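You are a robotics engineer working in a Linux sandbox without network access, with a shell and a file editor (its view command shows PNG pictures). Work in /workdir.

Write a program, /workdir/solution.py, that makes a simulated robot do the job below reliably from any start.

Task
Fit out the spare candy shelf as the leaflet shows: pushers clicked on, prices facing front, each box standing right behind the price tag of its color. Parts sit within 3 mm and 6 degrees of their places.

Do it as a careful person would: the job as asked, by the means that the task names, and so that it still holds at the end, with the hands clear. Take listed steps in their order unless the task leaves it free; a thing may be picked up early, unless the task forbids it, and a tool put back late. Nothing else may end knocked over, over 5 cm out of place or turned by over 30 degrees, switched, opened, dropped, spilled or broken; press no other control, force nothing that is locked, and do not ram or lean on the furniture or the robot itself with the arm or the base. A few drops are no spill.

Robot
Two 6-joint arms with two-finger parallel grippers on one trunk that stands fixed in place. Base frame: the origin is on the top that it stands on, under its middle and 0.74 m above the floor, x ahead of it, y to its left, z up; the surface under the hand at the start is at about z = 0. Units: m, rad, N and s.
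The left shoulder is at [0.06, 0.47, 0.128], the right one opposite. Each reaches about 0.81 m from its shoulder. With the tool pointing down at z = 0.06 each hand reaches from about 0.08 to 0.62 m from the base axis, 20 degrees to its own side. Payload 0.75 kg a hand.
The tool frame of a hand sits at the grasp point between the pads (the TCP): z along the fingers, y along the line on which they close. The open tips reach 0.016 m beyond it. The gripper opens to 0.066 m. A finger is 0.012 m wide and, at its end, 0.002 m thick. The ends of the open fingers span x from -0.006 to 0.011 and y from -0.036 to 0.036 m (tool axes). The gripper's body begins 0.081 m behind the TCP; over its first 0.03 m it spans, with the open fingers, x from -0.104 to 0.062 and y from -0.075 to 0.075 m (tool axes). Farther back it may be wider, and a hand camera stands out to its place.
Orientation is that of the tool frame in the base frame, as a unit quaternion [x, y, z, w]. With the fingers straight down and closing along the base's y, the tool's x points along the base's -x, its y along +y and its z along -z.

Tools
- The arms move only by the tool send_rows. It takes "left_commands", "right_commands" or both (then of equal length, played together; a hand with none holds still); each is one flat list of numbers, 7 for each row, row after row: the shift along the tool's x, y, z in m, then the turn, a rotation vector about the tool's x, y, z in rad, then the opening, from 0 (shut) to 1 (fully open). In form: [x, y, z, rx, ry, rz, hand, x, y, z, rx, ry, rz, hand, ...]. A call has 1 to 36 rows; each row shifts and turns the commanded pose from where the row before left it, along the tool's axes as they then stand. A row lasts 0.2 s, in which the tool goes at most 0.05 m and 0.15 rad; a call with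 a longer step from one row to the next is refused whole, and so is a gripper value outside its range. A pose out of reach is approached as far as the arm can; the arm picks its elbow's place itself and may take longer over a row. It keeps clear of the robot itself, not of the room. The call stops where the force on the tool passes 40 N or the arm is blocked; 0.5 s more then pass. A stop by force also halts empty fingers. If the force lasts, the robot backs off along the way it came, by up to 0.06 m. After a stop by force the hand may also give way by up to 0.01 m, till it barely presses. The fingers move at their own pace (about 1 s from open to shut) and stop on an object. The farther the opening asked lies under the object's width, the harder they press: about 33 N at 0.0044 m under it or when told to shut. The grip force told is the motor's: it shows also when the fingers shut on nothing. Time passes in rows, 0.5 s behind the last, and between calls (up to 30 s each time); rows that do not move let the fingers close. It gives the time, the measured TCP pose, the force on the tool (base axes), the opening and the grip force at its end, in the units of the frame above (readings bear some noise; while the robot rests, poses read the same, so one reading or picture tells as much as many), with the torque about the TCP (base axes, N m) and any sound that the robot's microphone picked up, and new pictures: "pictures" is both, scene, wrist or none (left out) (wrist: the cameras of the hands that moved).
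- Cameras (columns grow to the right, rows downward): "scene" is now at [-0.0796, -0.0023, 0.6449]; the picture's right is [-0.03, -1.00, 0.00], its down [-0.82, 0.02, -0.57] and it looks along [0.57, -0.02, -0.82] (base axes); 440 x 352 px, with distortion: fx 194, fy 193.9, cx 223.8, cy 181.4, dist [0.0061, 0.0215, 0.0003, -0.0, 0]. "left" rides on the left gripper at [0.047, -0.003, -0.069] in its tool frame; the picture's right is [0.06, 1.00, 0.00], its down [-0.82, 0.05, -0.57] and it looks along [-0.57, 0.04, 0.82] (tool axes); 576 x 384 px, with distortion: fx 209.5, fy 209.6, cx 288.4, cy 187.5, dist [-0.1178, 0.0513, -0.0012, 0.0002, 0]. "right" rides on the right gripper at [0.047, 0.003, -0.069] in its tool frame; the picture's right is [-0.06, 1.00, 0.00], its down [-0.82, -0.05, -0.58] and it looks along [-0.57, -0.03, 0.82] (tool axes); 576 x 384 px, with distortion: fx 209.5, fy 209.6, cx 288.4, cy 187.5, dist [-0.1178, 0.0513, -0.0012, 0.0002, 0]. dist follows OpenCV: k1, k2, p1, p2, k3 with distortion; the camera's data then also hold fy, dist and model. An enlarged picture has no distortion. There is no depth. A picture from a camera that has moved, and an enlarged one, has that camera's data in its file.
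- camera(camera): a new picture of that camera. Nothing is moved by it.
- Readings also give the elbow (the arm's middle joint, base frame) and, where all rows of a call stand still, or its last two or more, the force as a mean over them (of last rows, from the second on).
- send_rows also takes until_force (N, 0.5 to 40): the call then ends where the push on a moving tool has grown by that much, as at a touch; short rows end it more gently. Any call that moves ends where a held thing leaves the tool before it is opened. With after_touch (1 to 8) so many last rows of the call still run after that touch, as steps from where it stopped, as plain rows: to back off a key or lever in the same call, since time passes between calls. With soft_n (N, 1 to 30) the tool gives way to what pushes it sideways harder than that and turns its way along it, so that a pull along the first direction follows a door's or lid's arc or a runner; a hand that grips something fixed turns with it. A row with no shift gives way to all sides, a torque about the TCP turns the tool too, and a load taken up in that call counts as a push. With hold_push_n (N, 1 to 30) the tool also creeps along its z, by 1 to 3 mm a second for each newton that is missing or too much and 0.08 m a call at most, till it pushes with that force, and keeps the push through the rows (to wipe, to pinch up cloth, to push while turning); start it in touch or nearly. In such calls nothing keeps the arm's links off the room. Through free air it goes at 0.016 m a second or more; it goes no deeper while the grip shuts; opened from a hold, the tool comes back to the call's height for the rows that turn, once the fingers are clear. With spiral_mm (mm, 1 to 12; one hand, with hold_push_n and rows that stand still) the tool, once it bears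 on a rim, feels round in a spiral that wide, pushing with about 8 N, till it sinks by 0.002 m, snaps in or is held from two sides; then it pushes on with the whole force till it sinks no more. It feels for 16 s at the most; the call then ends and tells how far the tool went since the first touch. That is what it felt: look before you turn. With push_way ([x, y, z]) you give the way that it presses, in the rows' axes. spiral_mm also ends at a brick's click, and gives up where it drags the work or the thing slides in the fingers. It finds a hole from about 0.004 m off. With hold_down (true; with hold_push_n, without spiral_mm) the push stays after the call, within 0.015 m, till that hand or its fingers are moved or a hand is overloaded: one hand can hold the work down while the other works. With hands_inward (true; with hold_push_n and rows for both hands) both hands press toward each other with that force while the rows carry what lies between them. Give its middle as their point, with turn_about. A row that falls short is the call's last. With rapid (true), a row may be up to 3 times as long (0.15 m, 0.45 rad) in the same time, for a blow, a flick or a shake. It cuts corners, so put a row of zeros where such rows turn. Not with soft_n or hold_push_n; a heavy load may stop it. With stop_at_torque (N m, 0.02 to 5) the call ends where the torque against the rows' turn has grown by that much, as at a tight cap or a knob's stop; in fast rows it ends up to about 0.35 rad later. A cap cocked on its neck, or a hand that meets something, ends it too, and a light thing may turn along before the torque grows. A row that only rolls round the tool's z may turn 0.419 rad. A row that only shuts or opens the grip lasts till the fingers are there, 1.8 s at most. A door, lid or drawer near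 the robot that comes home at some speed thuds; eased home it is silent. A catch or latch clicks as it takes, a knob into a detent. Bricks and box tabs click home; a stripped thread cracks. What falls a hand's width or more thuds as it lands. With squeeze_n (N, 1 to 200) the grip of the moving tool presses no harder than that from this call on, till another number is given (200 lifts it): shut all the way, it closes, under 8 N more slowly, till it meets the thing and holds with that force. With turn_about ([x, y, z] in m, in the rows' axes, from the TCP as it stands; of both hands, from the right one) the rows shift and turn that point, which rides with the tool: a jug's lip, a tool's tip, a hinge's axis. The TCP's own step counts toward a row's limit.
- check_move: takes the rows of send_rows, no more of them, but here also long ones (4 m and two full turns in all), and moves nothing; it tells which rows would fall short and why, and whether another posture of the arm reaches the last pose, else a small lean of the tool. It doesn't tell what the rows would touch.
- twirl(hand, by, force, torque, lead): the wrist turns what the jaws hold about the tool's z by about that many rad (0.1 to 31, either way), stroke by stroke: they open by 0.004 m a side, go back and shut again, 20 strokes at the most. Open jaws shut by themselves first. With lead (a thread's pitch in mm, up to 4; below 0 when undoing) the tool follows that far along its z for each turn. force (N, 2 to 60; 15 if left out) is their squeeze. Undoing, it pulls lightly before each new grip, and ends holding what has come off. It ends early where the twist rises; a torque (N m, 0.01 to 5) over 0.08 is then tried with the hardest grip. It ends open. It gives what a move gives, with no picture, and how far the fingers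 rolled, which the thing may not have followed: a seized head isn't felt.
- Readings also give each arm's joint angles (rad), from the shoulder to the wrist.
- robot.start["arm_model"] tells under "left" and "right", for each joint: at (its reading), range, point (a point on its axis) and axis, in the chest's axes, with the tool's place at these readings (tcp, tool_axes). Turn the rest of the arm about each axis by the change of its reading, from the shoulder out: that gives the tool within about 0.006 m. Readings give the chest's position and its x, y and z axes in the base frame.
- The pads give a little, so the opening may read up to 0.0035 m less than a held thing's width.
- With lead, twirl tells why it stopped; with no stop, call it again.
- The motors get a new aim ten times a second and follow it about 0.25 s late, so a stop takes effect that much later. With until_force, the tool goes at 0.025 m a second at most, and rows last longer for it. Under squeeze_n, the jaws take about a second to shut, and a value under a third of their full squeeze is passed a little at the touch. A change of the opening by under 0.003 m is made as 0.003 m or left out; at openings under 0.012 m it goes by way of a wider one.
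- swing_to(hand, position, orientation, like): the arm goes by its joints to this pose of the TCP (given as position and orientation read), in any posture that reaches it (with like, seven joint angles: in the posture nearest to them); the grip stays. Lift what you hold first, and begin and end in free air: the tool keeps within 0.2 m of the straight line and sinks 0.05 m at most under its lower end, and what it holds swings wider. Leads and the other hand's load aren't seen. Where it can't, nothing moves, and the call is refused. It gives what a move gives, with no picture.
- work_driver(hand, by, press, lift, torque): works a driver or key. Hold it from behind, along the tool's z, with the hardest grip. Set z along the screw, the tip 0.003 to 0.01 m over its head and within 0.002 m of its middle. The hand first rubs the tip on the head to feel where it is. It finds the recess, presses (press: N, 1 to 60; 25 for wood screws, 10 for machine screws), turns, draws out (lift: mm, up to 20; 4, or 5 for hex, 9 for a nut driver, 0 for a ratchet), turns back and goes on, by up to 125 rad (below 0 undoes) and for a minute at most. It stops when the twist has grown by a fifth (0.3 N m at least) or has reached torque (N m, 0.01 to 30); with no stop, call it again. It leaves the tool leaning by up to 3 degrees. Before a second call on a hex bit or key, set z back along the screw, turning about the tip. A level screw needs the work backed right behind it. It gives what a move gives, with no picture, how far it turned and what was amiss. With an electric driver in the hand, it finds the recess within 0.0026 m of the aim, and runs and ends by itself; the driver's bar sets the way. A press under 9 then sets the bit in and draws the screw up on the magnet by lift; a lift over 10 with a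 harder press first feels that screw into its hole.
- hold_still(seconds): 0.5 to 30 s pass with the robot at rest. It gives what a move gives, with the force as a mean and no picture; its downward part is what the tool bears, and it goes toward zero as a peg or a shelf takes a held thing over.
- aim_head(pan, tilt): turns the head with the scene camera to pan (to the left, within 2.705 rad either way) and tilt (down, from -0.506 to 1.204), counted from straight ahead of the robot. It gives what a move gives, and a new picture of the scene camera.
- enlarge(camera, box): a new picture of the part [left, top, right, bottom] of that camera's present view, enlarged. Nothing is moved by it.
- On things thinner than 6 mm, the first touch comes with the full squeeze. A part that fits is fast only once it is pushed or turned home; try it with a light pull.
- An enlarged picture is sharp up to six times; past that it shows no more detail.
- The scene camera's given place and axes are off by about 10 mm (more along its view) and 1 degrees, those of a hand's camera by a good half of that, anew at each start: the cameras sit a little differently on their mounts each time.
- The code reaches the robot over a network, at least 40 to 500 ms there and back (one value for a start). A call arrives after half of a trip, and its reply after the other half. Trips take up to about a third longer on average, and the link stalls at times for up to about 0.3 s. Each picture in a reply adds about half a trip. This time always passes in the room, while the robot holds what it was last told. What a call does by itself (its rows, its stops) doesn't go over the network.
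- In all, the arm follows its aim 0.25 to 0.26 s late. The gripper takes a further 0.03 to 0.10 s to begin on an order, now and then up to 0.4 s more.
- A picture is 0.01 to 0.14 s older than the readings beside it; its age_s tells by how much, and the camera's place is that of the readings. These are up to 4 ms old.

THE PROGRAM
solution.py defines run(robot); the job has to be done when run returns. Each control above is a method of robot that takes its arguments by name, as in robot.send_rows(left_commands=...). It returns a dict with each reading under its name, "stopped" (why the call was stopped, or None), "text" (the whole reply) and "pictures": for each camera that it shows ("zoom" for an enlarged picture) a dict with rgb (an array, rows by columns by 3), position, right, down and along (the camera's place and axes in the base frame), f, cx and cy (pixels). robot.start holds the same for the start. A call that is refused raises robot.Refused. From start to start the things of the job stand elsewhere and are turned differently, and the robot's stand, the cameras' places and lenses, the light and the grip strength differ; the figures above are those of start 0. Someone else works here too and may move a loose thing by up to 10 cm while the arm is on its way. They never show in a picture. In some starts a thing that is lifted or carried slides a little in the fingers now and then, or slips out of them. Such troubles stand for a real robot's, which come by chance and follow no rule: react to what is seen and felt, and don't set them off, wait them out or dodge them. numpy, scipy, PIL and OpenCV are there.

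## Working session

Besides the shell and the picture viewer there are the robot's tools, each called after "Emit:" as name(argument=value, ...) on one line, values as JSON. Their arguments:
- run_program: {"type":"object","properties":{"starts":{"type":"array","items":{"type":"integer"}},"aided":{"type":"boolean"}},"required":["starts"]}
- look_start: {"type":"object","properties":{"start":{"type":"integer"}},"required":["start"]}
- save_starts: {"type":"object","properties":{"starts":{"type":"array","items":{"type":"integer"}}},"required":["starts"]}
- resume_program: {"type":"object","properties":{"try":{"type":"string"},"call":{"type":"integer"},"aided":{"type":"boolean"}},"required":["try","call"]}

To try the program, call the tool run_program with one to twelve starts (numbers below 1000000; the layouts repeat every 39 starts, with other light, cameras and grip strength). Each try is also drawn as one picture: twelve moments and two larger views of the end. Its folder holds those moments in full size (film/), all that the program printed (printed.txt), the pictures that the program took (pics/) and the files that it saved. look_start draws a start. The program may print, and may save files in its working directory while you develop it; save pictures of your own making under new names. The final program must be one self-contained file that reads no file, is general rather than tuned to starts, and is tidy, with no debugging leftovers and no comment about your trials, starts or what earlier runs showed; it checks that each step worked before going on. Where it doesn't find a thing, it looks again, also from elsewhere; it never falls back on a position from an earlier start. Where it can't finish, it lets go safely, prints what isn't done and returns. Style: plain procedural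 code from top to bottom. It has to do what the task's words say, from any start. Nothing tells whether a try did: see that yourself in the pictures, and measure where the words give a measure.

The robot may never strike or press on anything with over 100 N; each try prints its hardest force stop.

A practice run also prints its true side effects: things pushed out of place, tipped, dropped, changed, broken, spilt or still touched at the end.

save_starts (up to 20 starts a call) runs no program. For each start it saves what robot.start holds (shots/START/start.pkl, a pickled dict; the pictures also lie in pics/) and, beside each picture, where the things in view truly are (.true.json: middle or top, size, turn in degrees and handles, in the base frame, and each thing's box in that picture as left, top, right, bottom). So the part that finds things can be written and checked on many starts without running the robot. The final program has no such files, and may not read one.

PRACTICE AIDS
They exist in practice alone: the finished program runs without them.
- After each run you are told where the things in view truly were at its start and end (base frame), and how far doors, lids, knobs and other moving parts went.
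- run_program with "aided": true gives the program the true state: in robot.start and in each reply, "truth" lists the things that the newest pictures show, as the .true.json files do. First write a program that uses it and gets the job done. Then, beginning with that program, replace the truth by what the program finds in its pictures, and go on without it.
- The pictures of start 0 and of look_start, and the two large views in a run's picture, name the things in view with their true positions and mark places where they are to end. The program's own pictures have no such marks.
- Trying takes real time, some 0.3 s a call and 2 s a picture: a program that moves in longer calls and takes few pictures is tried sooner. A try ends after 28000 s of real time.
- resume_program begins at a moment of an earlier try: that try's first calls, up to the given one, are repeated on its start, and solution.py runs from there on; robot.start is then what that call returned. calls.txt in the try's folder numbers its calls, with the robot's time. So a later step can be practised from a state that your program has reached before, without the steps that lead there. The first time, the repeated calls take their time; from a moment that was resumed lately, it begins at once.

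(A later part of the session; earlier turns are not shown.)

```bash
cd /workdir && cat src/a_geometry.py src/b_shapes.py
```

```text
"""Fits out the spare candy shelf: dividers, pushers, price tags and boxes, in the leaflet's order.

Poses are 4 x 4 matrices in a world frame that lies on the table, close to the robot's base frame.
"""
import itertools

import cv2
import numpy as np
from scipy.optimize import least_squares
from scipy.spatial import ConvexHull
from scipy.spatial.transform import Rotation

MM = 0.001
DEG = np.pi / 180
X, Y, Z = np.eye(3)
inv = np.linalg.inv
norm = np.linalg.norm


# ---------------------------------------------------------------- poses

def shift(x=0.0, y=0.0, z=0.0):
    T = np.eye(4)
    T[:3, 3] = x, y, z
    return T


def turn(axis, angle):
    """Turn about the axis 0, 1 or 2; many angles give many poses."""
    i, j = (axis + 1) % 3, (axis + 2) % 3
    T = np.tile(np.eye(4), np.shape(angle) + (1, 1))
    T[..., i, i] = T[..., j, j] = np.cos(angle)
    T[..., j, i] = np.sin(angle)
    T[..., i, j] = -np.sin(angle)
    return T


def frame(rotation, position=(0, 0, 0)):
    T = shift(*position)
    T[:3, :3] = rotation
    return T


def from_step(step):
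    """Pose from a shift and a rotation vector."""
    return frame(cv2.Rodrigues(np.array(step[3:], float))[0], step[:3])


def to_step(T):
    return np.r_[T[:3, 3], Rotation.from_matrix(T[:3, :3]).as_rotvec()]


def apply(T, points):
    return np.asarray(points) @ np.swapaxes(T[..., :3, :3], -1, -2) + T[..., None, :3, 3]


def unit(v):
    return v / np.maximum(norm(v, axis=-1, keepdims=True), 1e-12)


def spread(shifts, turns):
    """Six tolerances from millimetres and degrees."""
    return np.r_[np.ones(3) * shifts * MM, np.ones(3) * turns * DEG]


def adjoint(T):
    """Carries a small step from the frame T to the frame that T is given in."""
    R = T[:3, :3]
    return np.block([[R, np.cross(T[:3, 3], R.T).T], [np.zeros((3, 3)), R]])


# ---------------------------------------------------------------- arm kinematics

HANDS = ('left', 'right')
OTHER = {'left': 'right', 'right': 'left'}
SIDE = {'left': 1, 'right': -1}
SHOULDER = {hand: np.array([0.06, 0.47 * SIDE[hand], 0.128]) for hand in HANDS}
UPPER_ARM, FOREARM, TOOL = 0.30594, 0.3, 0.1998
JOINT_LOW = np.array([-2.9, -1.55, 0.3, -2.95, 0.25, -2.95])
JOINT_HIGH = np.array([2.9, 1.38, 2.8, 2.95, 2.14, 2.95])
JOINT_ZERO = np.array([0, 0.1957, -0.1957, 0, -0.0005, 0])
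DOWN = turn(1, np.pi)
OPENING = 0.066


def links(hand, q):
    """Frames of the elbow, the wrist and the tool at the joint angles q."""
    q = np.moveaxis(q, -1, 0)
    elbow = shift(*SHOULDER[hand]) @ turn(2, q[0]) @ turn(1, q[1]) @ shift(z=UPPER_ARM)
    wrist = elbow @ turn(1, q[2]) @ shift(z=FOREARM)
    return elbow, wrist, wrist @ turn(2, q[3]) @ turn(1, q[4]) @ turn(2, q[5]) @ shift(z=TOOL)


def angles(hand, T):
    """Joint angles of a tool pose. Out of reach, the elbow comes out straight."""
    w = np.moveaxis(T[..., :3, 3] - T[..., :3, 2] * TOOL - SHOULDER[hand], -1, 0)
    bend = np.arccos(np.clip(((w * w).sum(0) - UPPER_ARM ** 2 - FOREARM ** 2) / (2 * UPPER_ARM * FOREARM), -1, 1))
    waist = np.arctan2(w[1], w[0])
    lean = np.arctan2(np.hypot(w[0], w[1]), w[2]) - np.arctan2(FOREARM * np.sin(bend), UPPER_ARM + FOREARM * np.cos(bend))
    M = turn(1, -lean - bend) @ turn(2, -waist) @ T
    return np.stack([waist, lean, bend, np.arctan2(M[..., 1, 2], M[..., 0, 2]), np.arccos(np.clip(M[..., 2, 2], -1, 1)),
                     np.arctan2(M[..., 2, 1], -M[..., 2, 0])], -1)


def joint_room(q):
    """Distance to the nearest joint limit."""
    return np.minimum(q - JOINT_LOW, JOINT_HIGH - q).min(-1)


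# ---------------------------------------------------------------- shapes of the things (millimetres)

FACES = 10


def solid(points, edges='outline', rounding=0.5, sign=1, weight=1.0, opaque=True):
    """A convex piece. Its edges show as 'outline', 'all', 'top' or 'none'; sign -1 is darker than its ground."""
    points = np.array(points, float) * MM
    planes = ConvexHull(points).equations
    planes = planes[np.unique(np.round(planes, 5) + 0.0, axis=0, return_index=True)[1]]
    return dict(points=points, planes=planes, edges=edges, rounding=rounding * MM, sign=sign, weight=weight, opaque=opaque)


def block(xs, ys, zs, **looks):
    return solid(list(itertools.product(xs, ys, zs)), **looks)


def prism(outline, ys, **looks):
    return solid([(x, y, z) for x, z in outline for y in ys], **looks)


def edge_samples(piece, spacing):
    """Rows of place, direction, both face normals and the looks, along the edges of a piece."""
    rows = []
    for a, b in itertools.combinations(piece['planes'][np.argsort(-piece['planes'][:, 2])], 2):
        ends = piece['points'][(abs(piece['points'] @ np.c_[a[:3], b[:3]] + [a[3], b[3]]) < 1e-6).all(1)]
        if len(ends) < 2 or (piece['edges'] == 'top' and a[2] < 0.5):
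            continue
        length = norm(ends[1] - ends[0])
        if length < 0.0025 or a[:3] @ b[:3] > 0.9:
            continue
        count = max(2, int(length / spacing + 0.4))
        margin = min(0.25, (piece['rounding'] + 0.0005) / length)
        inset = piece['rounding'] * (a[:3] + b[:3]) / (1 + a[:3] @ b[:3])
        for share in margin + (1 - 2 * margin) * (np.arange(count) + 0.5) / count:
            rows.append([*(ends[0] + (ends[1] - ends[0]) * share - inset), *unit(ends[1] - ends[0]), *a[:3], *b[:3],
                         piece['rounding'], piece['sign'], piece['weight'], piece['edges'] != 'outline', piece['edges'] == 'top'])
    return rows


def rest_poses(corners, middle):
    """Upright first, then the other ways in which a thing lies firmly on a level top, its middle over the origin."""
    planes = solid(corners / MM)['planes']
    poses = [shift(*-middle[:2])]
    for plane in planes[abs(planes[:, 2]) < 0.99]:
        height = -(plane[:3] @ middle + plane[3])
        if np.sort(-(planes[:, :3] @ middle + planes[:, 3]) / np.maximum(planes[:, :3] @ plane[:3], 1e-6))[0] > height - 1e-6:
            R = Rotation.align_vectors([-Z], [plane[:3]])[0].as_matrix()
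            pose = frame(R, height * Z - R @ middle)
            foot = apply(pose, corners)
            if np.linalg.svd(foot[foot[:, 2] < 1e-5, :2])[1][1] > 0.2 * height:
                poses.append(pose)
    return poses


def middle_of(model, T):
    return apply(T, [model['middle']])[0]


def leaning_poses(model):
    """The ways in which a thing may lie flat or across others, its middle over the origin."""
    tilts = [np.eye(4)] + [turn(axis, angle * DEG) for axis in (0, 1) for angle in (-40, -20, 20, 40)]
    poses = [tilt @ rest for rest in model['rests'] for tilt in tilts]
    return [shift(*-middle_of(model, T)[:2], -apply(T, model['corners'])[:, 2].min()) @ T for T in poses]


def shape(pieces, spacing=0.003, colour='white', tint=(0.33, 0.33, 0.33), lax=0.0):
    """A thing made of convex pieces. Its colour stands out by tint; lax lets edges of any other contrast count."""
    rows = np.array([row for piece in pieces if piece['edges'] != 'none' for row in edge_samples(piece, spacing)])
    opaque = [piece for piece in pieces if piece['opaque']]
    corners = np.concatenate([piece['points'] for piece in opaque])
    middle = np.average([piece['points'].mean(0) for piece in opaque], 0, [ConvexHull(piece['points']).volume for piece in opaque])
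    return dict(points=rows[:, :3], along=rows[:, 3:6], upper=rows[:, 6:9], lower=rows[:, 9:12], rounding=rows[:, 12],
                sign=rows[:, 13], weight=rows[:, 14], creased=rows[:, 15] > 0, top=rows[:, 16] > 0,
                planes=np.array([np.resize(piece['planes'], (FACES, 4)) for piece in opaque]),
                pieces=[piece['points'] for piece in opaque], corners=corners, middle=middle, size=norm(np.ptp(corners, axis=0)),
                rests=rest_poses(corners, middle), colour=colour, tint=np.array(tint, np.float32), lax=lax)


TRAY_FLOOR, RIM = 0.004, 0.018
LANES = (81, 0, -81)
GUIDES = (40.5, -40.5)
BOX_X = -85.9
FLOOR, STUD_X, PAD_TOP, STUD_TOP, HOLDER_X, HOLDER_TOP, REAR_GUIDE_TOP = 5, 60, 8.8, 16, -107.5, 20, 39.6


def shelf_shape():
    """x points to the back wall, y to the left; the origin lies under the middle of the floor."""
    wall = dict(rounding=0.6, sign=0, weight=0.5)
    pieces = [block((-103, 103), (-123, 123), (0.3, FLOOR), edges='none'),
              block((100, 103), (-123, 123), (0.3, 59.7), **wall), block((-103, -100), (-123, 123), (0.3, 21.8), **wall)]
    for side in (1, -1):
        pieces.append(prism([(-103, 0.3), (103, 0.3), (103, 43.5), (-98.2, 43.5), (-103, 21.8)], (120 * side, 123 * side), **wall))
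        for y in GUIDES:
            post = (y + 1.8 * side, y + 5 * side)
            pieces.append(block((92, 100), post, (FLOOR, REAR_GUIDE_TOP), edges='top', rounding=0.6))
            pieces.append(block((-100, -92), post, (FLOOR, 21.8), edges='top', rounding=0.6))
    for y in LANES:
        pieces += [block((-88, 100), (y - 3, y + 3), (FLOOR - 1, FLOOR), edges='top', rounding=0, sign=-1, opaque=False),
                   block((STUD_X - 15, STUD_X + 15), (y - 13, y + 13), (FLOOR, PAD_TOP), rounding=0.8, sign=-1),
                   block((STUD_X - 6.1, STUD_X + 6.1), (y - 6.1, y + 6.1), (PAD_TOP, 15.8), edges='top', rounding=1),
                   block((-111.9, -103), (y - 28.8, y + 28.8), (0, 19.8), rounding=0.8, sign=-1),
                   block((HOLDER_X - 1.9, HOLDER_X + 1.9), (y - 25.5, y + 25.5), (19, 20.1), edges='top', rounding=0, sign=-1,
                         opaque=False),
                   block((103, 123.6), (y - 21.8, y + 21.8), (6.5, 49.6), rounding=2.5, sign=-1, weight=0.5)]
    return shape(pieces)


TINTS = {'red': (0.6, -0.9, 0.0), 'green': (-0.7, 0.7, 0.0), 'yellow': (0.0, 0.7, -0.7)}
SHELF = shelf_shape()
LEAFLET = shape([prism([(0, 0), (3, 0), (156, 263.5), (153, 265)], (-210, 210)),
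                 prism([(3, 0), (190, 0), (156, 263.5)], (-210, 210), edges='none')], 0.008, tint=(0.0, 0.3, 0.7), lax=0.5)
LEAFLET_LEAN = 0.58
# The pictures on it: where their middles lie across and up, their width, their height and how dark they are.
LEAFLET_PICTURES = [(152, 164, 88, 48, 2), (50, 164, 88, 48, 1), (-50, 164, 88, 48, 1), (-149, 164, 88, 48, 1),
                    (152, 56, 88, 48, 1), (25, 62, 130, 70, 2), (-128, 57, 110, 84, 2)]
DIVIDER = shape([prism([(-99.5, 4), (-95.5, 0), (95.5, 0), (99.5, 4), (99.5, 53), (94.5, 58), (-94.5, 58), (-99.5, 53)], (-1.5, 1.5),
                       sign=0, weight=0.5),
                 block((-93, 93), (-1.5, 1.5), (57, 58), edges='top', opaque=False)])
DIVIDER['weight'] = DIVIDER['weight'] * np.where(abs(DIVIDER['along'][:, 0]) < 0.9, 3, 1)
PUSHER = shape([block((-20.2, -16.4), (-28, 28), (0, 64), rounding=1.4),
                block((-16.4, 16.5), (-15, 15), (0, 14), edges='all', rounding=1.4),
                prism([(-16.4, 14), (11.4, 14), (-16.4, 40.2)], (-2, 2), edges='all')], 0.002, tint=(0.1, 0.3, 0.6), lax=0.4)
TAGS = {colour: shape([block((-1.5, 1.5), (-25, 25), (0, 38))], 0.002, colour, tint, 0.15) for colour, tint in TINTS.items()}
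BOXES = {colour: shape([block((-13, 13), (-31, 31), (0, 92), edges='all')], 0.003, colour, tint, 0.3) for colour, tint in TINTS.items()}


def plane_distance(planes, points):
    """Distance of each point from the nearest piece, below zero inside it."""
    flat = planes.reshape(-1, 4).astype(np.float32)
    heights = flat[:, :3] @ points.reshape(-1, 3).T.astype(np.float32) + flat[:, 3:]
    return heights.reshape(len(planes), FACES, -1).max(1).min(0).reshape(points.shape[:-1])


# ---------------------------------------------------------------- the robot as a set of balls (x, y, z, radius)

TIP = 0.016
PALM = np.array([(x, y, -86, 19) for x in (-6, 6) for y in range(-60, 61, 20)]
                + [(30, 0, -86, 14), (50, 0, -80, 15), (-45, 0, -118, 22), (-70, 0, -116, 29), (-88, 0, -108, 29)]
                + [(0, 0, z, 36) for z in (-120, -145, -170, -198)]) * MM
FINGER_BALLS = 78


def hand_balls(width):
    """The gripper in its tool frame, fingers first."""
    back = np.array([1.5, 4, 7, 10.5, 14.5, 19, 24.5, 31, 39, 48, 58, 68, 80]) * MM
    radius = np.clip(0.0008 + 0.195 * back, 0.0015, 0.0105)
    reach = np.minimum(0.006 + 0.36 * back, 0.029) - radius
    fingers = [np.c_[0.002 + rib * reach, side * (width / 2 + 0.085 * back + radius), TIP - back, radius]
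               for side in (1, -1) for rib in (-1, 0, 1)]
    return np.concatenate(fingers + [PALM])


def moved(T, balls):
    centres = apply(T, balls[..., :3])
    return np.concatenate([centres, np.broadcast_to(balls[..., 3:], centres.shape[:-1] + (1,))], -1)


def arm_balls(hand, q):
    elbow, wrist, _ = links(hand, q)
    upper = np.array([(-0.03, 0, -back, 0.048) for back in (0, 0.05, 0.1, 0.15, 0.2, 0.25)])
    fore = np.array([(0, 0, -back, 0.04) for back in (0.03, 0.07, 0.11, 0.15, 0.19, 0.23, 0.27)])
    return np.concatenate([moved(elbow, upper), moved(wrist, fore)], -2)


def ball_gap(a, b):
    """Least gap between two sets of balls; a may hold many sets."""
    squares = (a[..., :3] ** 2).sum(-1)[..., None] + (b[:, :3] ** 2).sum(-1) - 2 * a[..., :3] @ b[:, :3].T
    return (np.sqrt(np.maximum(squares, 0)) - a[..., 3:] - b[:, 3]).min((-1, -2))
```

```bash
cd /workdir && cat src/c_vision.py
```

```text
# ---------------------------------------------------------------- fitting shapes to pictures

def camera_place(picture):
    axes = np.c_[picture['right'], picture['down'], picture['along']]
    return frame(Rotation.from_matrix(axes).as_matrix(), picture['position'])


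def make_view(picture, T, balls):
    """An enlarged picture, the camera's pose, and the robot's balls that may hide things in it."""
    return dict(rgb=picture['rgb'].astype(np.float32), f=picture['f'], centre=np.array([picture['cx'], picture['cy']]) - 0.5,
                T=T, balls=balls[norm(balls[:, :3] - T[:3, 3], axis=1) > balls[:, 3] + 0.006], blurs={})


def blurred(view, step):
    if step not in view['blurs']:
        view['blurs'][step] = cv2.GaussianBlur(view['rgb'], (0, 0), 0.8 * step)
    return view['blurs'][step]


def brightness(view, channel):
    return np.log(blurred(view, 1)[..., channel] + 20)


def project(view, points):
    """Pixels of points that are given in the camera's frame."""
    return points[..., :2] / np.maximum(points[..., 2:], 1e-3) * view['f'] + view['centre']


def pixels(view, points):
    return project(view, apply(inv(view['T']), points))


def at_height(view, uv, z):
    """The point at the height z that is seen at a pixel."""
    way = np.append((uv - view['centre']) / view['f'], np.ones(np.shape(uv)[:-1] + (1,)), -1) @ view['T'][:3, :3].T
    return view['T'][:3, 3] + way * (z - view['T'][2, 3]) / np.minimum(way[..., 2:], -1e-3)


def sample(image, uv):
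    uv = uv.astype(np.float32)
    return cv2.remap(image, uv[..., 0], uv[..., 1], cv2.INTER_LINEAR, borderMode=cv2.BORDER_REPLICATE)


def behind_pieces(planes, eye, points, grow, skip):
    """Which points do the pieces, grown a little, hide from the eye? The first bit of each ray doesn't count."""
    ways = (eye - points).T.astype(np.float32)
    flat = planes.reshape(-1, 4).astype(np.float32)
    rate = flat[:, :3] @ ways
    share = -(flat[:, :3] @ points.T.astype(np.float32) + flat[:, 3:] - grow) / np.where(abs(rate) < 1e-9, 1e-9, rate)
    enter = np.where(rate < -1e-9, share, -9).reshape(len(planes), FACES, -1).max(1)
    leave = np.where(rate >= -1e-9, share, 9).reshape(len(planes), FACES, -1).min(1)
    return (np.maximum(enter, skip / norm(ways, axis=0)) < np.minimum(leave, 1)).any(0)


def behind_balls(balls, eye, points):
    centres = balls[:, :3] - eye
    depth = np.clip(unit(points - eye) @ centres.T, 0, norm(points - eye, axis=1)[:, None])
    misses = (centres ** 2).sum(1) - 2 * depth * (unit(points - eye) @ centres.T) + depth ** 2
    return (misses < (balls[:, 3] + 0.002) ** 2).any(1)


def seen_edges(model, T, view, others):
    """The edge points of a shape at the pose T that a view shows, with pixels, outward normals and weights."""
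    to_camera = inv(view['T']) @ T
    eye = inv(to_camera)[:3, 3]
    ray = unit(eye - model['points'])
    upper, lower = (model['upper'] * ray).sum(1), (model['lower'] * ray).sum(1)
    least = np.minimum(upper, lower)
    crease = (least > 0) & model['creased']
    keep = np.where(least > 0, np.where(crease, least > 0.02, least < 0.03), np.maximum(upper, lower) > 0)
    keep &= (~model['top'] | (upper > 0.15)) & (abs((model['along'] * ray).sum(1)) < 0.97)
    out = unit(np.cross(model['along'], ray))
    out *= np.sign((out * (model['lower'] + np.where(crease, -1, 1)[:, None] * model['upper'])).sum(1))[:, None]
    ridge = unit(model['upper'] * np.where(model['top'], 0.3, 1)[:, None] + model['lower'])
    points = model['points'] + model['rounding'][:, None] * np.where(crease[:, None], ridge, out)
    local = apply(to_camera, points)
    uv = project(view, local)
    keep &= (local[:, 2] > 0.02) & (uv > 4).all(1) & (uv < np.array(view['rgb'].shape[1::-1]) - 5).all(1)
    i = np.flatnonzero(keep)
    if len(i):
        i = i[~behind_pieces(model['planes'], eye, points[i], -0.0003, 0.0012)]
    if len(i) and len(view['balls']):
        i = i[~behind_balls(view['balls'], view['T'][:3, 3], apply(T, points[i]))]
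    if len(i) and len(others):
        i = i[~behind_pieces(others, view['T'][:3, 3], apply(T, points[i]), 0.0005, 0.002)]
    along = unit(project(view, apply(to_camera, points[i] + 1e-4 * model['along'][i])) - uv[i])
    normal = np.c_[-along[:, 1], along[:, 0]]
    normal *= np.sign(((project(view, apply(to_camera, points[i] + 1e-4 * out[i])) - uv[i]) * normal).sum(1))[:, None]
    inner = crease[i] & ~model['top'][i]
    return dict(points=points[i], uv=uv[i], normal=normal, inner=inner, sign=np.where(inner, 0, model['sign'][i]),
                weight=model['weight'][i] * np.where(inner, 0.3, 1) * np.clip(np.maximum(upper, lower)[i] / 0.25, 0.1, 1))


def find_edges(model, view, edges, reach):
    """How many pixels each edge lies from where it is expected, and how clear it is."""
    step = 1 if reach < 9 else 2 if reach < 20 else 4
    count = int(np.ceil(reach / step)) + 2
    offsets = np.arange(-count, count + 1.0) * step
    uv = edges['uv'][:, None] + offsets[:, None] * edges['normal'][:, None]
    along = edges['normal'][:, None, ::-1] * [step, -step]
    profile = sum(sample(blurred(view, step), uv + k * along) for k in (-1.5, 0, 1.5)) / 3
    drop = profile[:, :-2] - profile[:, 2:]
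    strength = np.maximum(drop @ model['tint'] * edges['sign'][:, None],
                          norm(drop, axis=2) * 0.6 * np.where(edges['sign'], model['lax'], 1)[:, None])
    level = profile[:, 2:-2].mean(2) + 40
    before, here, after = strength[:, :-2], strength[:, 1:-1], strength[:, 2:]
    peak = (here >= before) & (here > after)
    best = np.arange(len(uv)), (peak * here / (here + 0.15 * level) * np.exp(-0.7 * (offsets[2:-2] / reach) ** 2)).argmax(1)
    fine = 0.5 * (before - after)[best] / np.minimum((before - 2 * here + after)[best], -1e-9)
    return offsets[2:-2][best[1]] + step * np.clip(fine, -0.5, 0.5), peak[best] * np.clip((here[best] / level[best] - 0.025) / 0.1, 0, 1)


def belief(T, axes, tolerances):
    """Information about a pose T, from tolerances along and about the axes of another frame."""
    rows = adjoint(inv(axes) @ T) / tolerances[:, None]
    return rows.T @ rows


def fit(model, T, views, others, prior, reaches=(4, 2.5, 1.5, 1, 0.6), start=None):
    """Refines a pose on the edges in the views; reaches are in millimetres.

    Gives the pose, the share of its visible edges that were found, and the pose's information matrix.
    """
    expected, share, information = T, 0.0, prior
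    T = T if start is None else start
    for reach in reaches:
        found = []
        for view in views:
            edges = seen_edges(model, T, view, others)
            if len(edges['uv']) >= 6:
                scale = view['f'] * MM / np.median(norm(apply(T, edges['points']) - view['T'][:3, 3], axis=1))
                span = np.clip(reach * scale, 2, 48)
                offset, clear = find_edges(model, view, edges, span)
                found.append((view, edges, edges['uv'] + offset[:, None] * edges['normal'], clear * edges['weight'], span, scale))
        if not found:
            return T, 0.0, prior
        for _ in range(3):
            information, slope, matched = prior, prior @ to_step(inv(expected) @ T), 0.0
            for view, edges, goal, weight, span, scale in found:
                to_camera = inv(view['T']) @ T
                local = apply(to_camera, edges['points'])
                error = ((project(view, local) - goal) * edges['normal']).sum(1)
                pull = np.c_[edges['normal'], -(edges['normal'] * local[:, :2]).sum(1) / local[:, 2]] * view['f'] / local[:, 2:]
                pull = pull @ to_camera[:3, :3]
                rows = np.c_[pull, np.cross(edges['points'], pull)]
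                trust = weight / (1 + (error / (0.35 * span)) ** 2) ** 2 / (0.5 * span) ** 2
                information = information + rows.T @ (rows * trust[:, None])
                slope = slope + rows.T @ (trust * error)
                matched += (weight * np.exp(-(error / max(1.2, 0.5 * scale)) ** 2)).sum()
            T = T @ from_step(-np.linalg.solve(information, slope))
        share = matched / (sum(item[1]['weight'].sum() for item in found) + 4)
    return T, share, information


def stain(view, colour, most=1):
    """How much each pixel looks like the stuff of a thing: 0 is not at all, 1 or more is clearly."""
    if colour not in view:
        image = blurred(view, 1)
        r, g, b = np.moveaxis(np.log(image + 15), -1, 0)
        warm, sunny = r - g, g - b
        if colour == 'red':
            value = np.minimum(warm - 1.6 * sunny - 0.05, warm - 0.15) / 0.15
        elif colour == 'green':
            value = np.minimum(-warm - 0.08, sunny - 0.04) / 0.12
        elif colour == 'yellow':
            value = np.minimum(np.minimum(sunny - 2 * warm - 0.08, sunny - 0.18), 2 * warm + 0.25) / 0.15
        elif colour == 'grey':
            value = np.minimum((0.2 - (r - b)) / 0.15, (np.percentile(g, 90) - 0.1 - g) / 0.2)
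        else:
            value = np.minimum((0.33 - abs(r - b - 0.05)) / 0.12, (b - np.percentile(g, 80) + 0.5) / 0.2)
        view[colour] = value
    return np.clip(view[colour], 0, most)


def outline_mask(model, T, view, grow=0):
    mask = np.zeros(view['rgb'].shape[:2], np.uint8)
    for piece in model['pieces']:
        corners = np.clip(pixels(view, apply(T, piece)), -3000, 3000)
        cv2.fillConvexPoly(mask, cv2.convexHull(np.round(corners).astype(np.int32)), 1)
    return cv2.dilate(mask, np.ones((2 * grow + 1,) * 2)) > 0


def slopes(image, step):
    """Soft unit gradients of an image, blurred for a search in steps of so many pixels."""
    soft = cv2.GaussianBlur(image, (0, 0), max(0.7, 0.55 * step))
    gradient = np.dstack([cv2.Sobel(soft, cv2.CV_32F, 1, 0), cv2.Sobel(soft, cv2.CV_32F, 0, 1)]) * max(step, 1.3) / 8
    return gradient / (norm(gradient, axis=2, keepdims=True) + 0.12)


def ranked(results):
    return sorted(results, key=lambda result: -result[0])


def slide_scores(model, poses, view, image, others, slides, step):
    """How well the shape's outline suits an image that is bright on it, for each of the poses and each slide from there."""
    gradient = slopes(image, step * view['f'] / norm(middle_of(model, poses[0]) - view['T'][:3, 3]))
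    moves = (slides @ view['T'][:3, :3]).T.astype(np.float32)
    scores = np.zeros((len(poses), len(slides)))
    for T, score in zip(poses, scores):
        edges = seen_edges(model, T, view, others)
        i = np.flatnonzero(~edges['inner'])
        i = i[::len(i) // 90 + 1]
        if len(i) > 8:
            x, y, z = apply(inv(view['T']) @ T, edges['points'][i]).T.astype(np.float32)[:, None] + moves[..., None]
            uv = np.dstack([part / np.maximum(z, 1e-3) * float(view['f']) + float(centre) for part, centre in zip((x, y), view['centre'])])
            drop = -np.einsum('ijk,jk->ij', sample(gradient, uv), edges['normal'][i])
            drop = np.where(edges['sign'][i], np.maximum(drop * edges['sign'][i], 0), drop)
            score[:] = (drop ** 2 @ edges['weight'][i]) / (edges['weight'][i].sum() + 10)
    return scores


def slide_grid(axes, span, step):
    line = np.arange(-span, span + 1e-6, step)
    return np.array(list(itertools.product(line, line))) @ axes


def search(model, poses, view, image, others, span, step, count):
    """The best places of a shape that is slid over the table from each of the poses."""
    slides = slide_grid([X, Y], span, step)
    scores = slide_scores(model, poses, view, image, others, slides, step)
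    return [shift(*slides[scores[i].argmax()]) @ poses[i] for i in np.argsort(-scores.max(1))[:count] if scores[i].any()]


def likeness(model, T, views, others):
    """How well the views bear out a shape at the pose T: its edges are there, with its colour inside them."""
    scores, weights = [0.0], [8.0]
    for view in views:
        edges = seen_edges(model, T, view, others)
        if len(edges['uv']) >= 6:
            scale = view['f'] * MM / norm(middle_of(model, T) - view['T'][:3, 3])
            offset, clear = find_edges(model, view, edges, max(2, 1.5 * scale))
            inside = edges['uv'] - edges['normal'] * np.clip(1.3 * scale, 1, 3)
            lining = np.where(edges['sign'], sample(stain(view, model['colour']), inside[None])[0], 1)
            scores += list(clear * np.exp(-(offset / max(1.2, 0.8 * scale)) ** 2) * (0.3 + 0.7 * lining))
            weights += list(edges['weight'])
    return np.average(scores, weights=weights)


def peaks(image, apart, least, count):
    """The highest places of an image, as pixels."""
    image, found = image.astype(np.float32), []
    while len(found) < count and image.max() > least:
        row, column = np.unravel_index(image.argmax(), image.shape)
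        cv2.circle(image, (int(column), int(row)), apart, 0, -1)
        found.append(np.array([column, row], float))
    return found


def blobs(model, view, free, count):
    """The free pixels at which a patch of a thing's colour and size stands out most from its ground."""
    scale = 16 * view['T'][2, 3] / (-view['T'][2, 2] * view['f'] * model['size'])
    layers = np.dstack([np.log(view['rgb'] + 15), 0.3 * stain(view, model['colour']) * free])
    small = cv2.GaussianBlur(cv2.resize(layers, None, fx=scale, fy=scale, interpolation=cv2.INTER_AREA), (0, 0), 0.8)
    ring = [np.roll(small, (round(10 * np.sin(angle)), round(10 * np.cos(angle))), (0, 1)) for angle in np.arange(0, 360, 30) * DEG]
    contrast = np.percentile(norm(small - np.array(ring), axis=3), 30, axis=0)
    return [(uv + 0.5) / scale for uv in peaks(contrast * small[..., 3], 5, 0.008, count)]


def blob_guesses(model, rests, view, spots, others):
    """Poses of a thing that suit the patches of its colour at these pixels."""
    image, guesses = stain(view, model['colour'], 2.5) + stain(view, model['colour']) / 2, []
    for uv in spots:
        poses = []
        for rest in rests:
            spot = at_height(view, uv, middle_of(model, rest)[2] + TRAY_FLOOR)
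            poses += list(shift(*spot[:2], TRAY_FLOOR) @ turn(2, np.arange(0, 360 if model is PUSHER else 180, 9) * DEG) @ rest)
        guesses += search(model, poses, view, image, others, 0.4 * model['size'], 0.0025, 4 + min(2 * len(rests), 20))
    return guesses


def line_guesses(view, free, heights, rolls):
    """Poses of a divider whose top edge lies on a straight line in the picture, with its ends at two of these heights."""
    lines = cv2.createLineSegmentDetector().detect(blurred(view, 1)[..., 2].astype(np.uint8))[0]
    guesses = []
    for ends in [] if lines is None else lines.reshape(-1, 2, 2):
        for pair in itertools.product(heights, heights) if free[tuple(ends.mean(0)[::-1].astype(int))] else []:
            a, b = at_height(view, ends, np.array(pair)[:, None])
            length = norm(b - a)
            if 0.08 < length < 0.215:
                line = shift(*(a + b) / 2) @ turn(2, np.arctan2(*(b - a)[1::-1])) @ turn(1, np.arcsin((a - b)[2] / length))
                guesses += [line @ turn(0, roll) @ shift(x * (0.096 - length / 2), 0, -0.058) for roll in rolls for x in (-1, 0, 1)]
    return guesses


def best_poses(model, guesses, views, others, tolerances, least=0.2):
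    """The guesses that fit best, refined, as pairs of likeness and pose."""
    results = []
    for guess in guesses:
        prior = belief(guess, shift(*middle_of(model, guess)), tolerances)
        T = fit(model, guess, views, others, prior, (6, 4, 2.5))[0]
        if likeness(model, T, views, others) >= least:
            T = fit(model, T, views, others, prior, (2.5, 1.5, 1))[0]
            results.append((likeness(model, T, views, others), T))
    return ranked(results)


def print_bands(model, T, view, others):
    """How busy the print is, and how pure the colour, in the lower, middle and upper band of a thing's front; NaN where hidden."""
    low, high = model['corners'].min(0), model['corners'].max(0)
    heights = np.array([[0.2], [0.51], [0.78]]) + np.linspace(-0.1, 0.1, 6)
    points = apply(T, [(low[0], y * high[1], z * high[2]) for z in heights.ravel() for y in np.linspace(-0.7, 0.7, 36)])
    eye, uv = view['T'][:3, 3], pixels(view, points)
    seen = ~behind_pieces(others, eye, points, 0.0005, 0.002) & ~behind_balls(view['balls'], eye, points)
    seen &= (uv > 4).all(1) & (uv < np.array(view['rgb'].shape[1::-1]) - 5).all(1) & (unit(points - eye) @ T[:3, 0] > 0.3)
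    if seen.mean() < 0.3 or sample(stain(view, model['colour']), uv[None])[0, seen].mean() < 0.15:
        return np.full((2, 3), np.nan)
    face = sample(blurred(view, 1), uv.reshape(heights.size, -1, 2))
    busy = norm(np.log(face + 20) - cv2.blur(np.log(face + 20), (7, 1)), axis=2).ravel()
    purity = (face @ model['tint']).ravel()
    purity = np.clip(purity / max(np.percentile(purity[seen], 85), 10), 0, 1)
    bands = [seen & (np.arange(len(seen)) * 3 // len(seen) == band) for band in range(3)]
    return np.transpose([(np.percentile(busy[i], 82), purity[i].mean()) if i.mean() > 0.1 else (np.nan, np.nan) for i in bands])
```

```bash
cd /workdir && cat src/d_motion.py; cat src/g_main.py
```

```text
# ---------------------------------------------------------------- driving the arms

PLAY = np.array([5, 10, 7.5, 2, 1.8, 4.5]) * 0.001
STIFFNESS = np.array([50, 240, 200, 33, 100, 10])
PARKED = np.array([0, -0.75, 2.2, 0, 1.6, 0])
MAST = np.array([(-0.25 * min(z, 0.25), 0, z, 0.055) for z in np.arange(0, 0.7, 0.05)])
FEET = np.array([(*SHOULDER[hand][:2], z, radius) for hand in HANDS for z, radius in ((-0.02, 0.11), (0.07, 0.075))])
SENSES = np.array(list(itertools.product((-1, 0, 1), repeat=6)))


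def jacobian(hand, q, point=np.eye(4)):
    """How a frame that rides on the tool moves along and about its own axes, for each joint."""
    T = links(hand, q + np.r_[np.zeros((1, 6)), np.eye(6) * 1e-5])[2] @ point
    D = inv(T[0]) @ T[1:]
    return np.c_[D[:, :3, 3], D[:, 2, 1], D[:, 0, 2], D[:, 1, 0]].T / 1e-5


def note_readings(arm, reply):
    """Merges the arm's pose and joint readings into one set of joint angles."""
    hand, mirror = arm['hand'], -SIDE[arm['hand']]
    q = angles(hand, frame(Rotation.from_quat(reply[hand + '_orientation']).as_matrix(), reply[hand + '_position']))
    read = np.array(reply[hand + '_joint angles'])[[0, 1, 3, 4, 5, 6]] * [mirror, 1, 1, mirror, 1, mirror] + JOINT_ZERO
    rows = jacobian(hand, q) * 0.0008 / spread(0.07, 0.07)[:, None]
    arm['q'] = q + np.linalg.solve(rows.T @ rows + np.eye(6), (read - q + np.pi) % (2 * np.pi) - np.pi)
    arm['width'] = reply[hand + '_grip_width']


def new_arm(hand, start):
    """'errors' holds how far the arm's foot, its six joints and its camera lie from their readings."""
    arm = dict(hand=hand, errors=np.zeros(18), lead=np.zeros(6), opening=OPENING, part=None)
    note_readings(arm, start)
    arm['aim'] = arm['q']
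    arm['mount'] = inv(links(hand, arm['q'])[2]) @ camera_place(start['pictures'][hand])
    return arm


def tool_pose(arm, q=None):
    q = arm['q'] if q is None else q
    return from_step(arm['errors'][:6]) @ links(arm['hand'], q + arm['errors'][6:12])[2]


def joints_for(arm, T):
    return angles(arm['hand'], inv(from_step(arm['errors'][:6])) @ T) - arm['errors'][6:12]


def camera_mount(arm):
    return arm['mount'] @ from_step(arm['errors'][12:])


def holder(world, part):
    return next((arm for arm in world['arms'].values() if arm['part'] is part), None)


def part_pose(world, part):
    arm = holder(world, part)
    return tool_pose(arm) @ arm['grip'] if arm else part['pose']


def row_lengths(hand, path):
    """The steps of a path of joint angles, in rows of an easy speed."""
    T = links(hand, path)[2]
    steps = inv(T[:-1]) @ T[1:]
    return np.maximum(norm(steps[:, :3, 3], axis=1) / 0.036, Rotation.from_matrix(steps[:, :3, :3]).magnitude() / 0.12)


def between(path, places):
    return np.stack([np.interp(places, np.arange(len(path)), joint) for joint in np.transpose(path)], -1)


def command(world, arm, aims, **options):
    """Sends the rows that take the arm's aim through these joint angles. Raises RuntimeError if anything goes amiss."""
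    hand = arm['hand']
    aims = np.r_[[arm['aim']], aims]
    pieces = np.ceil(row_lengths(hand, aims) / 1.15 + 1e-6).astype(int)
    T = links(hand, between(aims, np.r_[0, np.cumsum(np.repeat(1 / pieces, pieces))]))[2]
    rows = np.array([[*to_step(step), arm['opening'] / OPENING] for step in inv(T[:-1]) @ T[1:]])
    for first in range(0, len(rows), 36):
        try:
            reply = world['robot'].send_rows(**{hand + '_commands': rows[first:first + 36].ravel().tolist()}, **options)
        except world['robot'].Refused as refusal:
            raise RuntimeError(f'a move of the {hand} arm was refused: {refusal}')
        world['heard'] += str(reply.get('heard', ''))
        arm['aim'] = angles(hand, T[min(first + 36, len(rows))])
        trouble = reply['stopped'] or next((key for key in reply if 'reach' in key), None)
        if trouble:
            note_readings(arm, reply)
            arm['aim'], arm['lead'] = arm['q'], np.zeros(6)
        for each in world['arms'].values():
            note_readings(each, reply)
            if each['part'] and each['width'] < 0.8 * each['held'] - 0.0006:
                trouble = f"the {each['part']['name']} slipped out"
                each['part'].update(pose=None, fallen=True)
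                each['part'] = None
        if trouble:
            raise RuntimeError(f'the {hand} arm stopped: {trouble}')
    arm['aim'] = aims[-1]
    return reply


def drive(world, arm, path, pace=1.0):
    """Leads the joints along a path, each ahead of it by its play."""
    fine = between(path, np.linspace(0, len(path) - 1, 121))
    run = np.r_[0, np.cumsum(row_lengths(arm['hand'], fine) + 1e-9)]
    count = int(np.ceil(run[-1] / pace))
    knots = np.r_[0, 0.35, 1:count, count - 0.35, count] / count if count > 1 else np.array([0, 1.0])
    path = between(fine, np.interp(knots * run[-1], run, np.arange(121)))
    leads = [arm['lead']]
    for step in np.diff(path, axis=0):
        leads.append(np.where(abs(step) > 5e-4, np.sign(step) * PLAY, leads[-1]))
    reply = command(world, arm, np.r_[path + [leads[1], *leads[1:]], [path[-1] + leads[-1]] * 2])
    arm['lead'], arm['aim'] = leads[-1], arm['q'] + leads[-1]
    return reply


def straight(arm, start, goal):
    """Joint angles along a straight line between two tool poses."""
    step = to_step(inv(start) @ goal)
    return joints_for(arm, np.array([start @ from_step(step * share) for share in np.linspace(0, 1, 13)]))


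def slide(world, arm, goal, pace=0.5):
    path = straight(arm, tool_pose(arm), goal)
    if joint_room(path).min() < -0.1 or abs(np.diff(path, axis=0)).max() > 0.5:
        raise RuntimeError(f"the {arm['hand']} arm can't reach along its way")
    drive(world, arm, path, pace)


def glide(world, arm, point, goal, tolerances):
    """Brings a frame on the tool toward a goal nearby, by shifting the aim: small turns of it would come in jerks.

    Each joint follows only once its aim leads it by its play, so all ways in which they may move or rest are tried.
    """
    hand, before, lead = arm['hand'], arm['q'], arm['lead']
    miss = to_step(inv(tool_pose(arm) @ point) @ goal) / tolerances
    miss = (miss - np.clip(miss, -0.4, 0.4)) * [1, 1, 1, 0, 0, 0]
    effect = jacobian(hand, before + arm['errors'][6:12], point) / tolerances[:, None]
    rates = inv(jacobian(hand, arm['aim']))[:, :3]
    low, high = np.minimum(lead, -PLAY), np.maximum(lead, PLAY)
    rows = np.swapaxes((effect * abs(SENSES)[:, None]) @ rates, 1, 2)
    wanted = miss - (abs(SENSES) * (lead - np.where(SENSES > 0, high, low))) @ effect.T
    pushes = np.linalg.solve(rows @ np.swapaxes(rows, 1, 2) + np.eye(3) / 0.015 ** 2, rows @ wanted[..., None])[..., 0]
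    wound = lead + pushes @ rates.T
    steps = wound - np.clip(wound, low, high)
    doubt = 0.08 * PLAY * (steps * lead < 0) * norm(effect, axis=0)
    best = (((miss - steps @ effect.T) ** 2).sum(1) + (doubt ** 2).sum(1) + (norm(pushes, axis=1) / 0.015) ** 2).argmin()
    shares = [*np.linspace(0, 1, 2 + int(norm(pushes[best]) / 0.008))[1:], 1, 1, 1]
    reply = command(world, arm, angles(hand, links(hand, arm['aim'])[2] @ np.array([shift(*pushes[best] * k) for k in shares])))
    went = arm['q'] - before
    arm['lead'] = np.where(abs(went) > 0.0012, np.sign(went) * PLAY, np.clip(wound[best] - went, -2 * PLAY, 2 * PLAY))
    return reply


def missed(arm, point, goal, tolerances):
    """How many of its tolerances a frame on the tool is off a goal, along and about the goal's axes."""
    return abs(to_step(inv(goal) @ tool_pose(arm) @ point)) / tolerances


def settle(world, arm, point, goal, tolerances):
    for _ in range(7):
        if missed(arm, point, goal, tolerances)[:3].max() < 1:
            return
        if norm(glide(world, arm, point, goal, tolerances)[arm['hand'] + '_mean force']) > 24:
            relax(world, arm)
            raise RuntimeError(f"something is in the way of the {arm['hand']} hand")


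def line_up(world, arm, point, goal, tolerances, way):
    """Comes to a goal along the vector way, again and again till the turn is right as well."""
    aimed = goal
    for _ in range(5):
        slide(world, arm, shift(*-way) @ aimed @ inv(point), 0.3)
        slide(world, arm, shift(*-way / 3) @ aimed @ inv(point), 0.2)
        glide(world, arm, point, goal, tolerances)
        if missed(arm, point, goal, tolerances)[3:].max() < 1:
            break
        aimed = aimed @ from_step(to_step(inv(tool_pose(arm) @ point) @ goal) * [0, 0, 0, 0.7, 0.7, 0.7])
    settle(world, arm, point, goal, tolerances)


def set_grip(world, arm, opening, **options):
    arm['opening'] = opening
    command(world, arm, [arm['aim']] * 2, **options)


def relax(world, arm):
    """Takes the aim back to where the arm is, so that it pushes no more."""
    arm['lead'] = np.zeros(6)
    command(world, arm, [arm['q']] * 2)


# ---------------------------------------------------------------- keeping clear

def placed(model, T):
    return model['planes'] @ inv(T)


def obstacles(world, *ignored):
    """The faces of all known things."""
    things = [(SHELF, world['shelf']), (LEAFLET, world['leaflet'])]
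    things += [(part['model'], part_pose(world, part)) for part in world['parts'] if not any(part is other for other in ignored)]
    return np.concatenate([np.zeros((0, FACES, 4))] + [placed(model, T) for model, T in things if T is not None])


def robot_balls(arm, q=None, width=None):
    q = arm['q'] if q is None else q
    links_balls = moved(from_step(arm['errors'][:6]), arm_balls(arm['hand'], q + arm['errors'][6:12]))
    return np.concatenate([moved(tool_pose(arm, q), hand_balls(arm['width'] if width is None else width)), links_balls], -2)


def gap_to(planes, balls, floor=0.0):
    """Least gap between each set of balls and the table or the things with these faces."""
    near = np.concatenate([plane_distance(planes, balls[i:i + 60, :, :3]) for i in range(0, len(balls), 60)])
    return (np.minimum(near, balls[..., 2] - floor) - balls[..., 3]).min(1)


def gap_to_robot(world, arm, balls, with_other=True):
    other = robot_balls(world['arms'][OTHER[arm['hand']]]) if with_other else MAST
    hand = balls[:, :FINGER_BALLS + len(PALM)]
    return np.minimum(ball_gap(balls[:, ::2], np.r_[MAST, other[::2]]), ball_gap(hand[:, ::2], FEET))


def clearance(world, arm, path, with_other=True):
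    """How far the arm, with what it holds, stays from everything else at each of these joint angles."""
    balls = robot_balls(arm, path)
    if arm['part']:
        points = arm['part']['model']['points'][::4]
        balls = np.concatenate([balls, moved(tool_pose(arm, path) @ arm['grip'], np.c_[points, 0 * points[:, 0]])], 1)
    return np.minimum(gap_to(obstacles(world, arm['part']), balls, RIM), gap_to_robot(world, arm, balls, with_other))


def route(world, arm, goal):
    """A path of joint angles to the goal that keeps clear, by way of one higher place if need be."""
    start = arm['q']
    ends = tool_pose(arm, np.array([start, goal]))[:, :3, 3]
    ends_gap = clearance(world, arm, np.array([start, goal]))
    chance = np.random.default_rng(0)
    middles = start + (goal - start) * chance.uniform(0.05, 0.95, (150, 1))
    middles += chance.normal(0, [0.3, 0.25, 0.3, 0.4, 0.3, 0.3], (150, 6)) * chance.uniform(0.2, 1.5, (150, 1))
    middles = np.r_[[(start + goal) / 2], np.clip(middles - [0, 0.15, 0, 0, 0, 0], JOINT_LOW + 0.05, JOINT_HIGH - 0.05)]
    for middle in sorted(middles, key=lambda q: norm(q - start) + norm(goal - q)):
        for count in (11, 61):
            path = between([start, middle, goal], np.linspace(0, 2, count))
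            away = norm(tool_pose(arm, path)[:, None, :3, 3] - ends, axis=2)
            if (clearance(world, arm, path) < np.minimum((ends_gap + 0.1 * away).min(1) - 0.003, 0.025)).any():
                break
        else:
            return [start, middle, goal]
    return None


def travel(world, arm, goal):
    """Moves through free air to the joint angles goal; the other arm makes room if it is in the way."""
    other = world['arms'][OTHER[arm['hand']]]
    blocked = not other['part'] and ball_gap(robot_balls(arm, goal), robot_balls(other)) < 0.03
    path = None if blocked else route(world, arm, goal)
    if path is None and not other['part'] and norm(other['q'] - PARKED) > 0.2:
        way_out = route(world, other, PARKED)
        if way_out:
            drive(world, other, way_out)
        path = route(world, arm, goal)
    if path is None:
        raise RuntimeError(f"no free way for the {arm['hand']} arm")
    drive(world, arm, path, 0.7 if arm['part'] else 1.0)


def park(world):
    for arm in world['arms'].values():
        if not arm['part'] and norm(arm['q'] - PARKED) > 0.2:
            travel(world, arm, PARKED)


# ---------------------------------------------------------------- the job

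HEAD_AIMS = ((0, 0.95), (0.15, 0.9), (-0.15, 0.9), (0, 0.8))
TRIES = 9


def new_part(name, kind, model):
    """'place' is where on the shelf the part has been set; 'shunned' holds extra costs of grasps that have failed."""
    shunned = {hand: np.zeros(len(KINDS[kind]['grasps']['poses'])) for hand in HANDS}
    return dict(name=name, kind=kind, model=model, pose=None, place=None, fallen=False, unread=False, backdrop=None, shunned=shunned)


def get_bearings(world):
    """Finds the shelf and reads the leaflet, turning the head if need be. Gives the lanes' colours."""
    for arm in world['arms'].values():
        drive(world, arm, [arm['q'], PARKED])
    for pan, tilt in HEAD_AIMS:
        world.update(scene=camera_place(world['robot'].aim_head(pan=pan, tilt=tilt)['pictures']['scene']), shelf=None, leaflet=None)
        view = table_view(world)
        seen = find_shelf(world, view, spread(15, 2), 0.65)
        if seen is not None:
            world['shelf'] = level(seen)
            view['T'] = world['scene'] = world['shelf'] @ inv(seen) @ world['scene']
            find_leaflet(world, view)
            colours = world['leaflet'] is not None and read_leaflet(world)
            if colours:
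                note(colours, st(inv(world['shelf']) @ world['leaflet']))  #dbg
                return colours
    raise RuntimeError('the shelf or its leaflet is not to be seen')


def list_steps(world, colours):
    """The leaflet's steps: the parts that will do for each, and its place on the shelf."""
    dividers = [new_part('divider', 'divider', DIVIDER) for _ in GUIDES]
    pushers = [new_part('pusher', 'pusher', PUSHER) for _ in LANES]
    tags = [new_part(f'{colour} price tag', 'tag', TAGS[colour]) for colour in colours]
    boxes = [new_part(f'{colour} box', 'box', BOXES[colour]) for colour in colours]
    world['parts'] = dividers + pushers + tags + boxes
    return ([(dividers, (0, y * MM)) for y in GUIDES] + [(pushers, (STUD_X * MM, y * MM)) for y in LANES]
            + [([tag], (HOLDER_X * MM, y * MM)) for tag, y in zip(tags, LANES)]
            + [([box], (BOX_X * MM, y * MM)) for box, y in zip(boxes, LANES)])


def open_steps(steps):
    return [(candidates, place) for candidates, place in steps if all(part['place'] != place for part in candidates)]


def take_stock(world):
    """With the arms out of the way, checks the parts that have been set in and finds the others."""
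    park(world)
    follow_shelf(world)
    view = look(world, 'scene', apply(world['shelf'], SHELF['corners']), 0.03)
    for part in world['parts']:
        if part['place'] and part['kind'] != 'pusher':
            check_place(world, part, [view])
    view = table_view(world)
    find_leaflet(world, view)
    survey(world, view)
    dbg_survey(world, view)  #dbg
    for part in world['parts']:
        if part['pose'] is None:
            seek(world, part, view)


def in_the_way(world, part):
    return part['fallen'] or abs((inv(world['shelf']) @ part['pose'])[:2, 3]).max() < 0.125


def fit_one(world, candidates, place):
    """Takes one of the candidates to the place: one that is in a hand or in the way, else the handiest."""
    loose = [part for part in candidates if part['pose'] is not None and not part['place']]
    if not loose:
        raise RuntimeError(f"the {candidates[0]['name']} is not to be seen")
    held = [part for part in loose if holder(world, part)]
    plans = [(*plan(world, part, place), part) for part in held or loose]
    cost, chain, part = min(plans, key=lambda item: item[0] - 100 * in_the_way(world, item[2]))
    note('PLAN', part['name'], '%.1f' % cost, [(h, int(i)) for h, i in chain], CLOCK[0])  #dbg
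    if not chain:
        if held:
            put_down(world, holder(world, part))
        else:
            doubt(world, part)
        raise RuntimeError(f"no way was found to take the {part['name']} to its place")
    for hand, index in chain[len(held):]:
        giver = holder(world, part)
        if giver and part['unread']:
            break
        if giver:
            q = meeting(world, part, giver, inv(giver['grip']), index)
            if q is None:
                raise RuntimeError(f"no place was found to pass the {part['name']} from hand to hand")
            travel(world, giver, q)
            see_grip(world, giver, held_views(world, giver))
        take(world, world['arms'][hand], part, index)
    if part['unread']:
        show(world, holder(world, part))
    else:
        set_in(world, holder(world, part), part, place)


def draw_back(world):
    for arm in world['arms'].values():
        if tool_pose(arm)[2, 3] < 0.14:
            rise(world, arm, 0.15 - tool_pose(arm)[2, 3])


def next_step(world, steps, tries):
    """Of the open steps of the kind that is due: one for a part that is in a hand, else the one tried least."""
    due = [step for step in open_steps(steps) if step[0][0]['kind'] == open_steps(steps)[0][0][0]['kind']]
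    return min(due, key=lambda step: (not any(holder(world, part) for part in step[0]), tries[step[1]]))


def work(world, steps):
    """Does the steps that are still open, over and over, till none is left or one has been tried too often."""
    tries = {place: 0 for _, place in steps}
    while max(tries.values()) < TRIES:
        place = steps[-1][1]
        try:
            draw_back(world)
            if not any(arm['part'] for arm in world['arms'].values()):
                take_stock(world)
            if not open_steps(steps):
                return
            candidates, place = next_step(world, steps, tries)
            fit_one(world, candidates, place)
        except world['troubles'] as trouble:
            print('Trying again:', trouble)
            note('TROUBLE', trouble, CLOCK, '' if isinstance(trouble, RuntimeError) else __import__('traceback').format_exc())  #dbg
        tries[place] += 1


def clear_hands(world):
    """Puts down what the hands still hold and takes them out of the way."""
    for _ in range(3):
        try:
            draw_back(world)
            for arm in world['arms'].values():
                if arm['part']:
                    put_down(world, arm)
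            park(world)
            return
        except world['troubles'] as trouble:
            print('The hands are not clear yet:', trouble)


def run(robot):
    robot = Spy(robot)  #dbg
    world = dict(robot=robot, arms={hand: new_arm(hand, robot.start) for hand in HANDS}, shelf=None, leaflet=None, parts=[], doubted=[],
                 heard='', chance=np.random.default_rng(0), troubles=(RuntimeError, ValueError, robot.Refused))
    steps = []
    try:
        steps = list_steps(world, get_bearings(world))
        survey(world, table_view(world))
        for arm in world['arms'].values():
            if not any(calibrate(world, arm, first) for first in (0, 3, 7)):
                raise RuntimeError(f"the {arm['hand']} hand's camera doesn't find the shelf")
        work(world, steps)
    except world['troubles'] as trouble:
        print('Giving up:', trouble)
        note('TROUBLE', __import__('traceback').format_exc())  #dbg
    clear_hands(world)
    undone = [candidates[0]['name'] for candidates, _ in open_steps(steps)] if steps else ['everything']
    print('Not done: ' + ', '.join(undone) if undone else 'The shelf is fitted out.')
```

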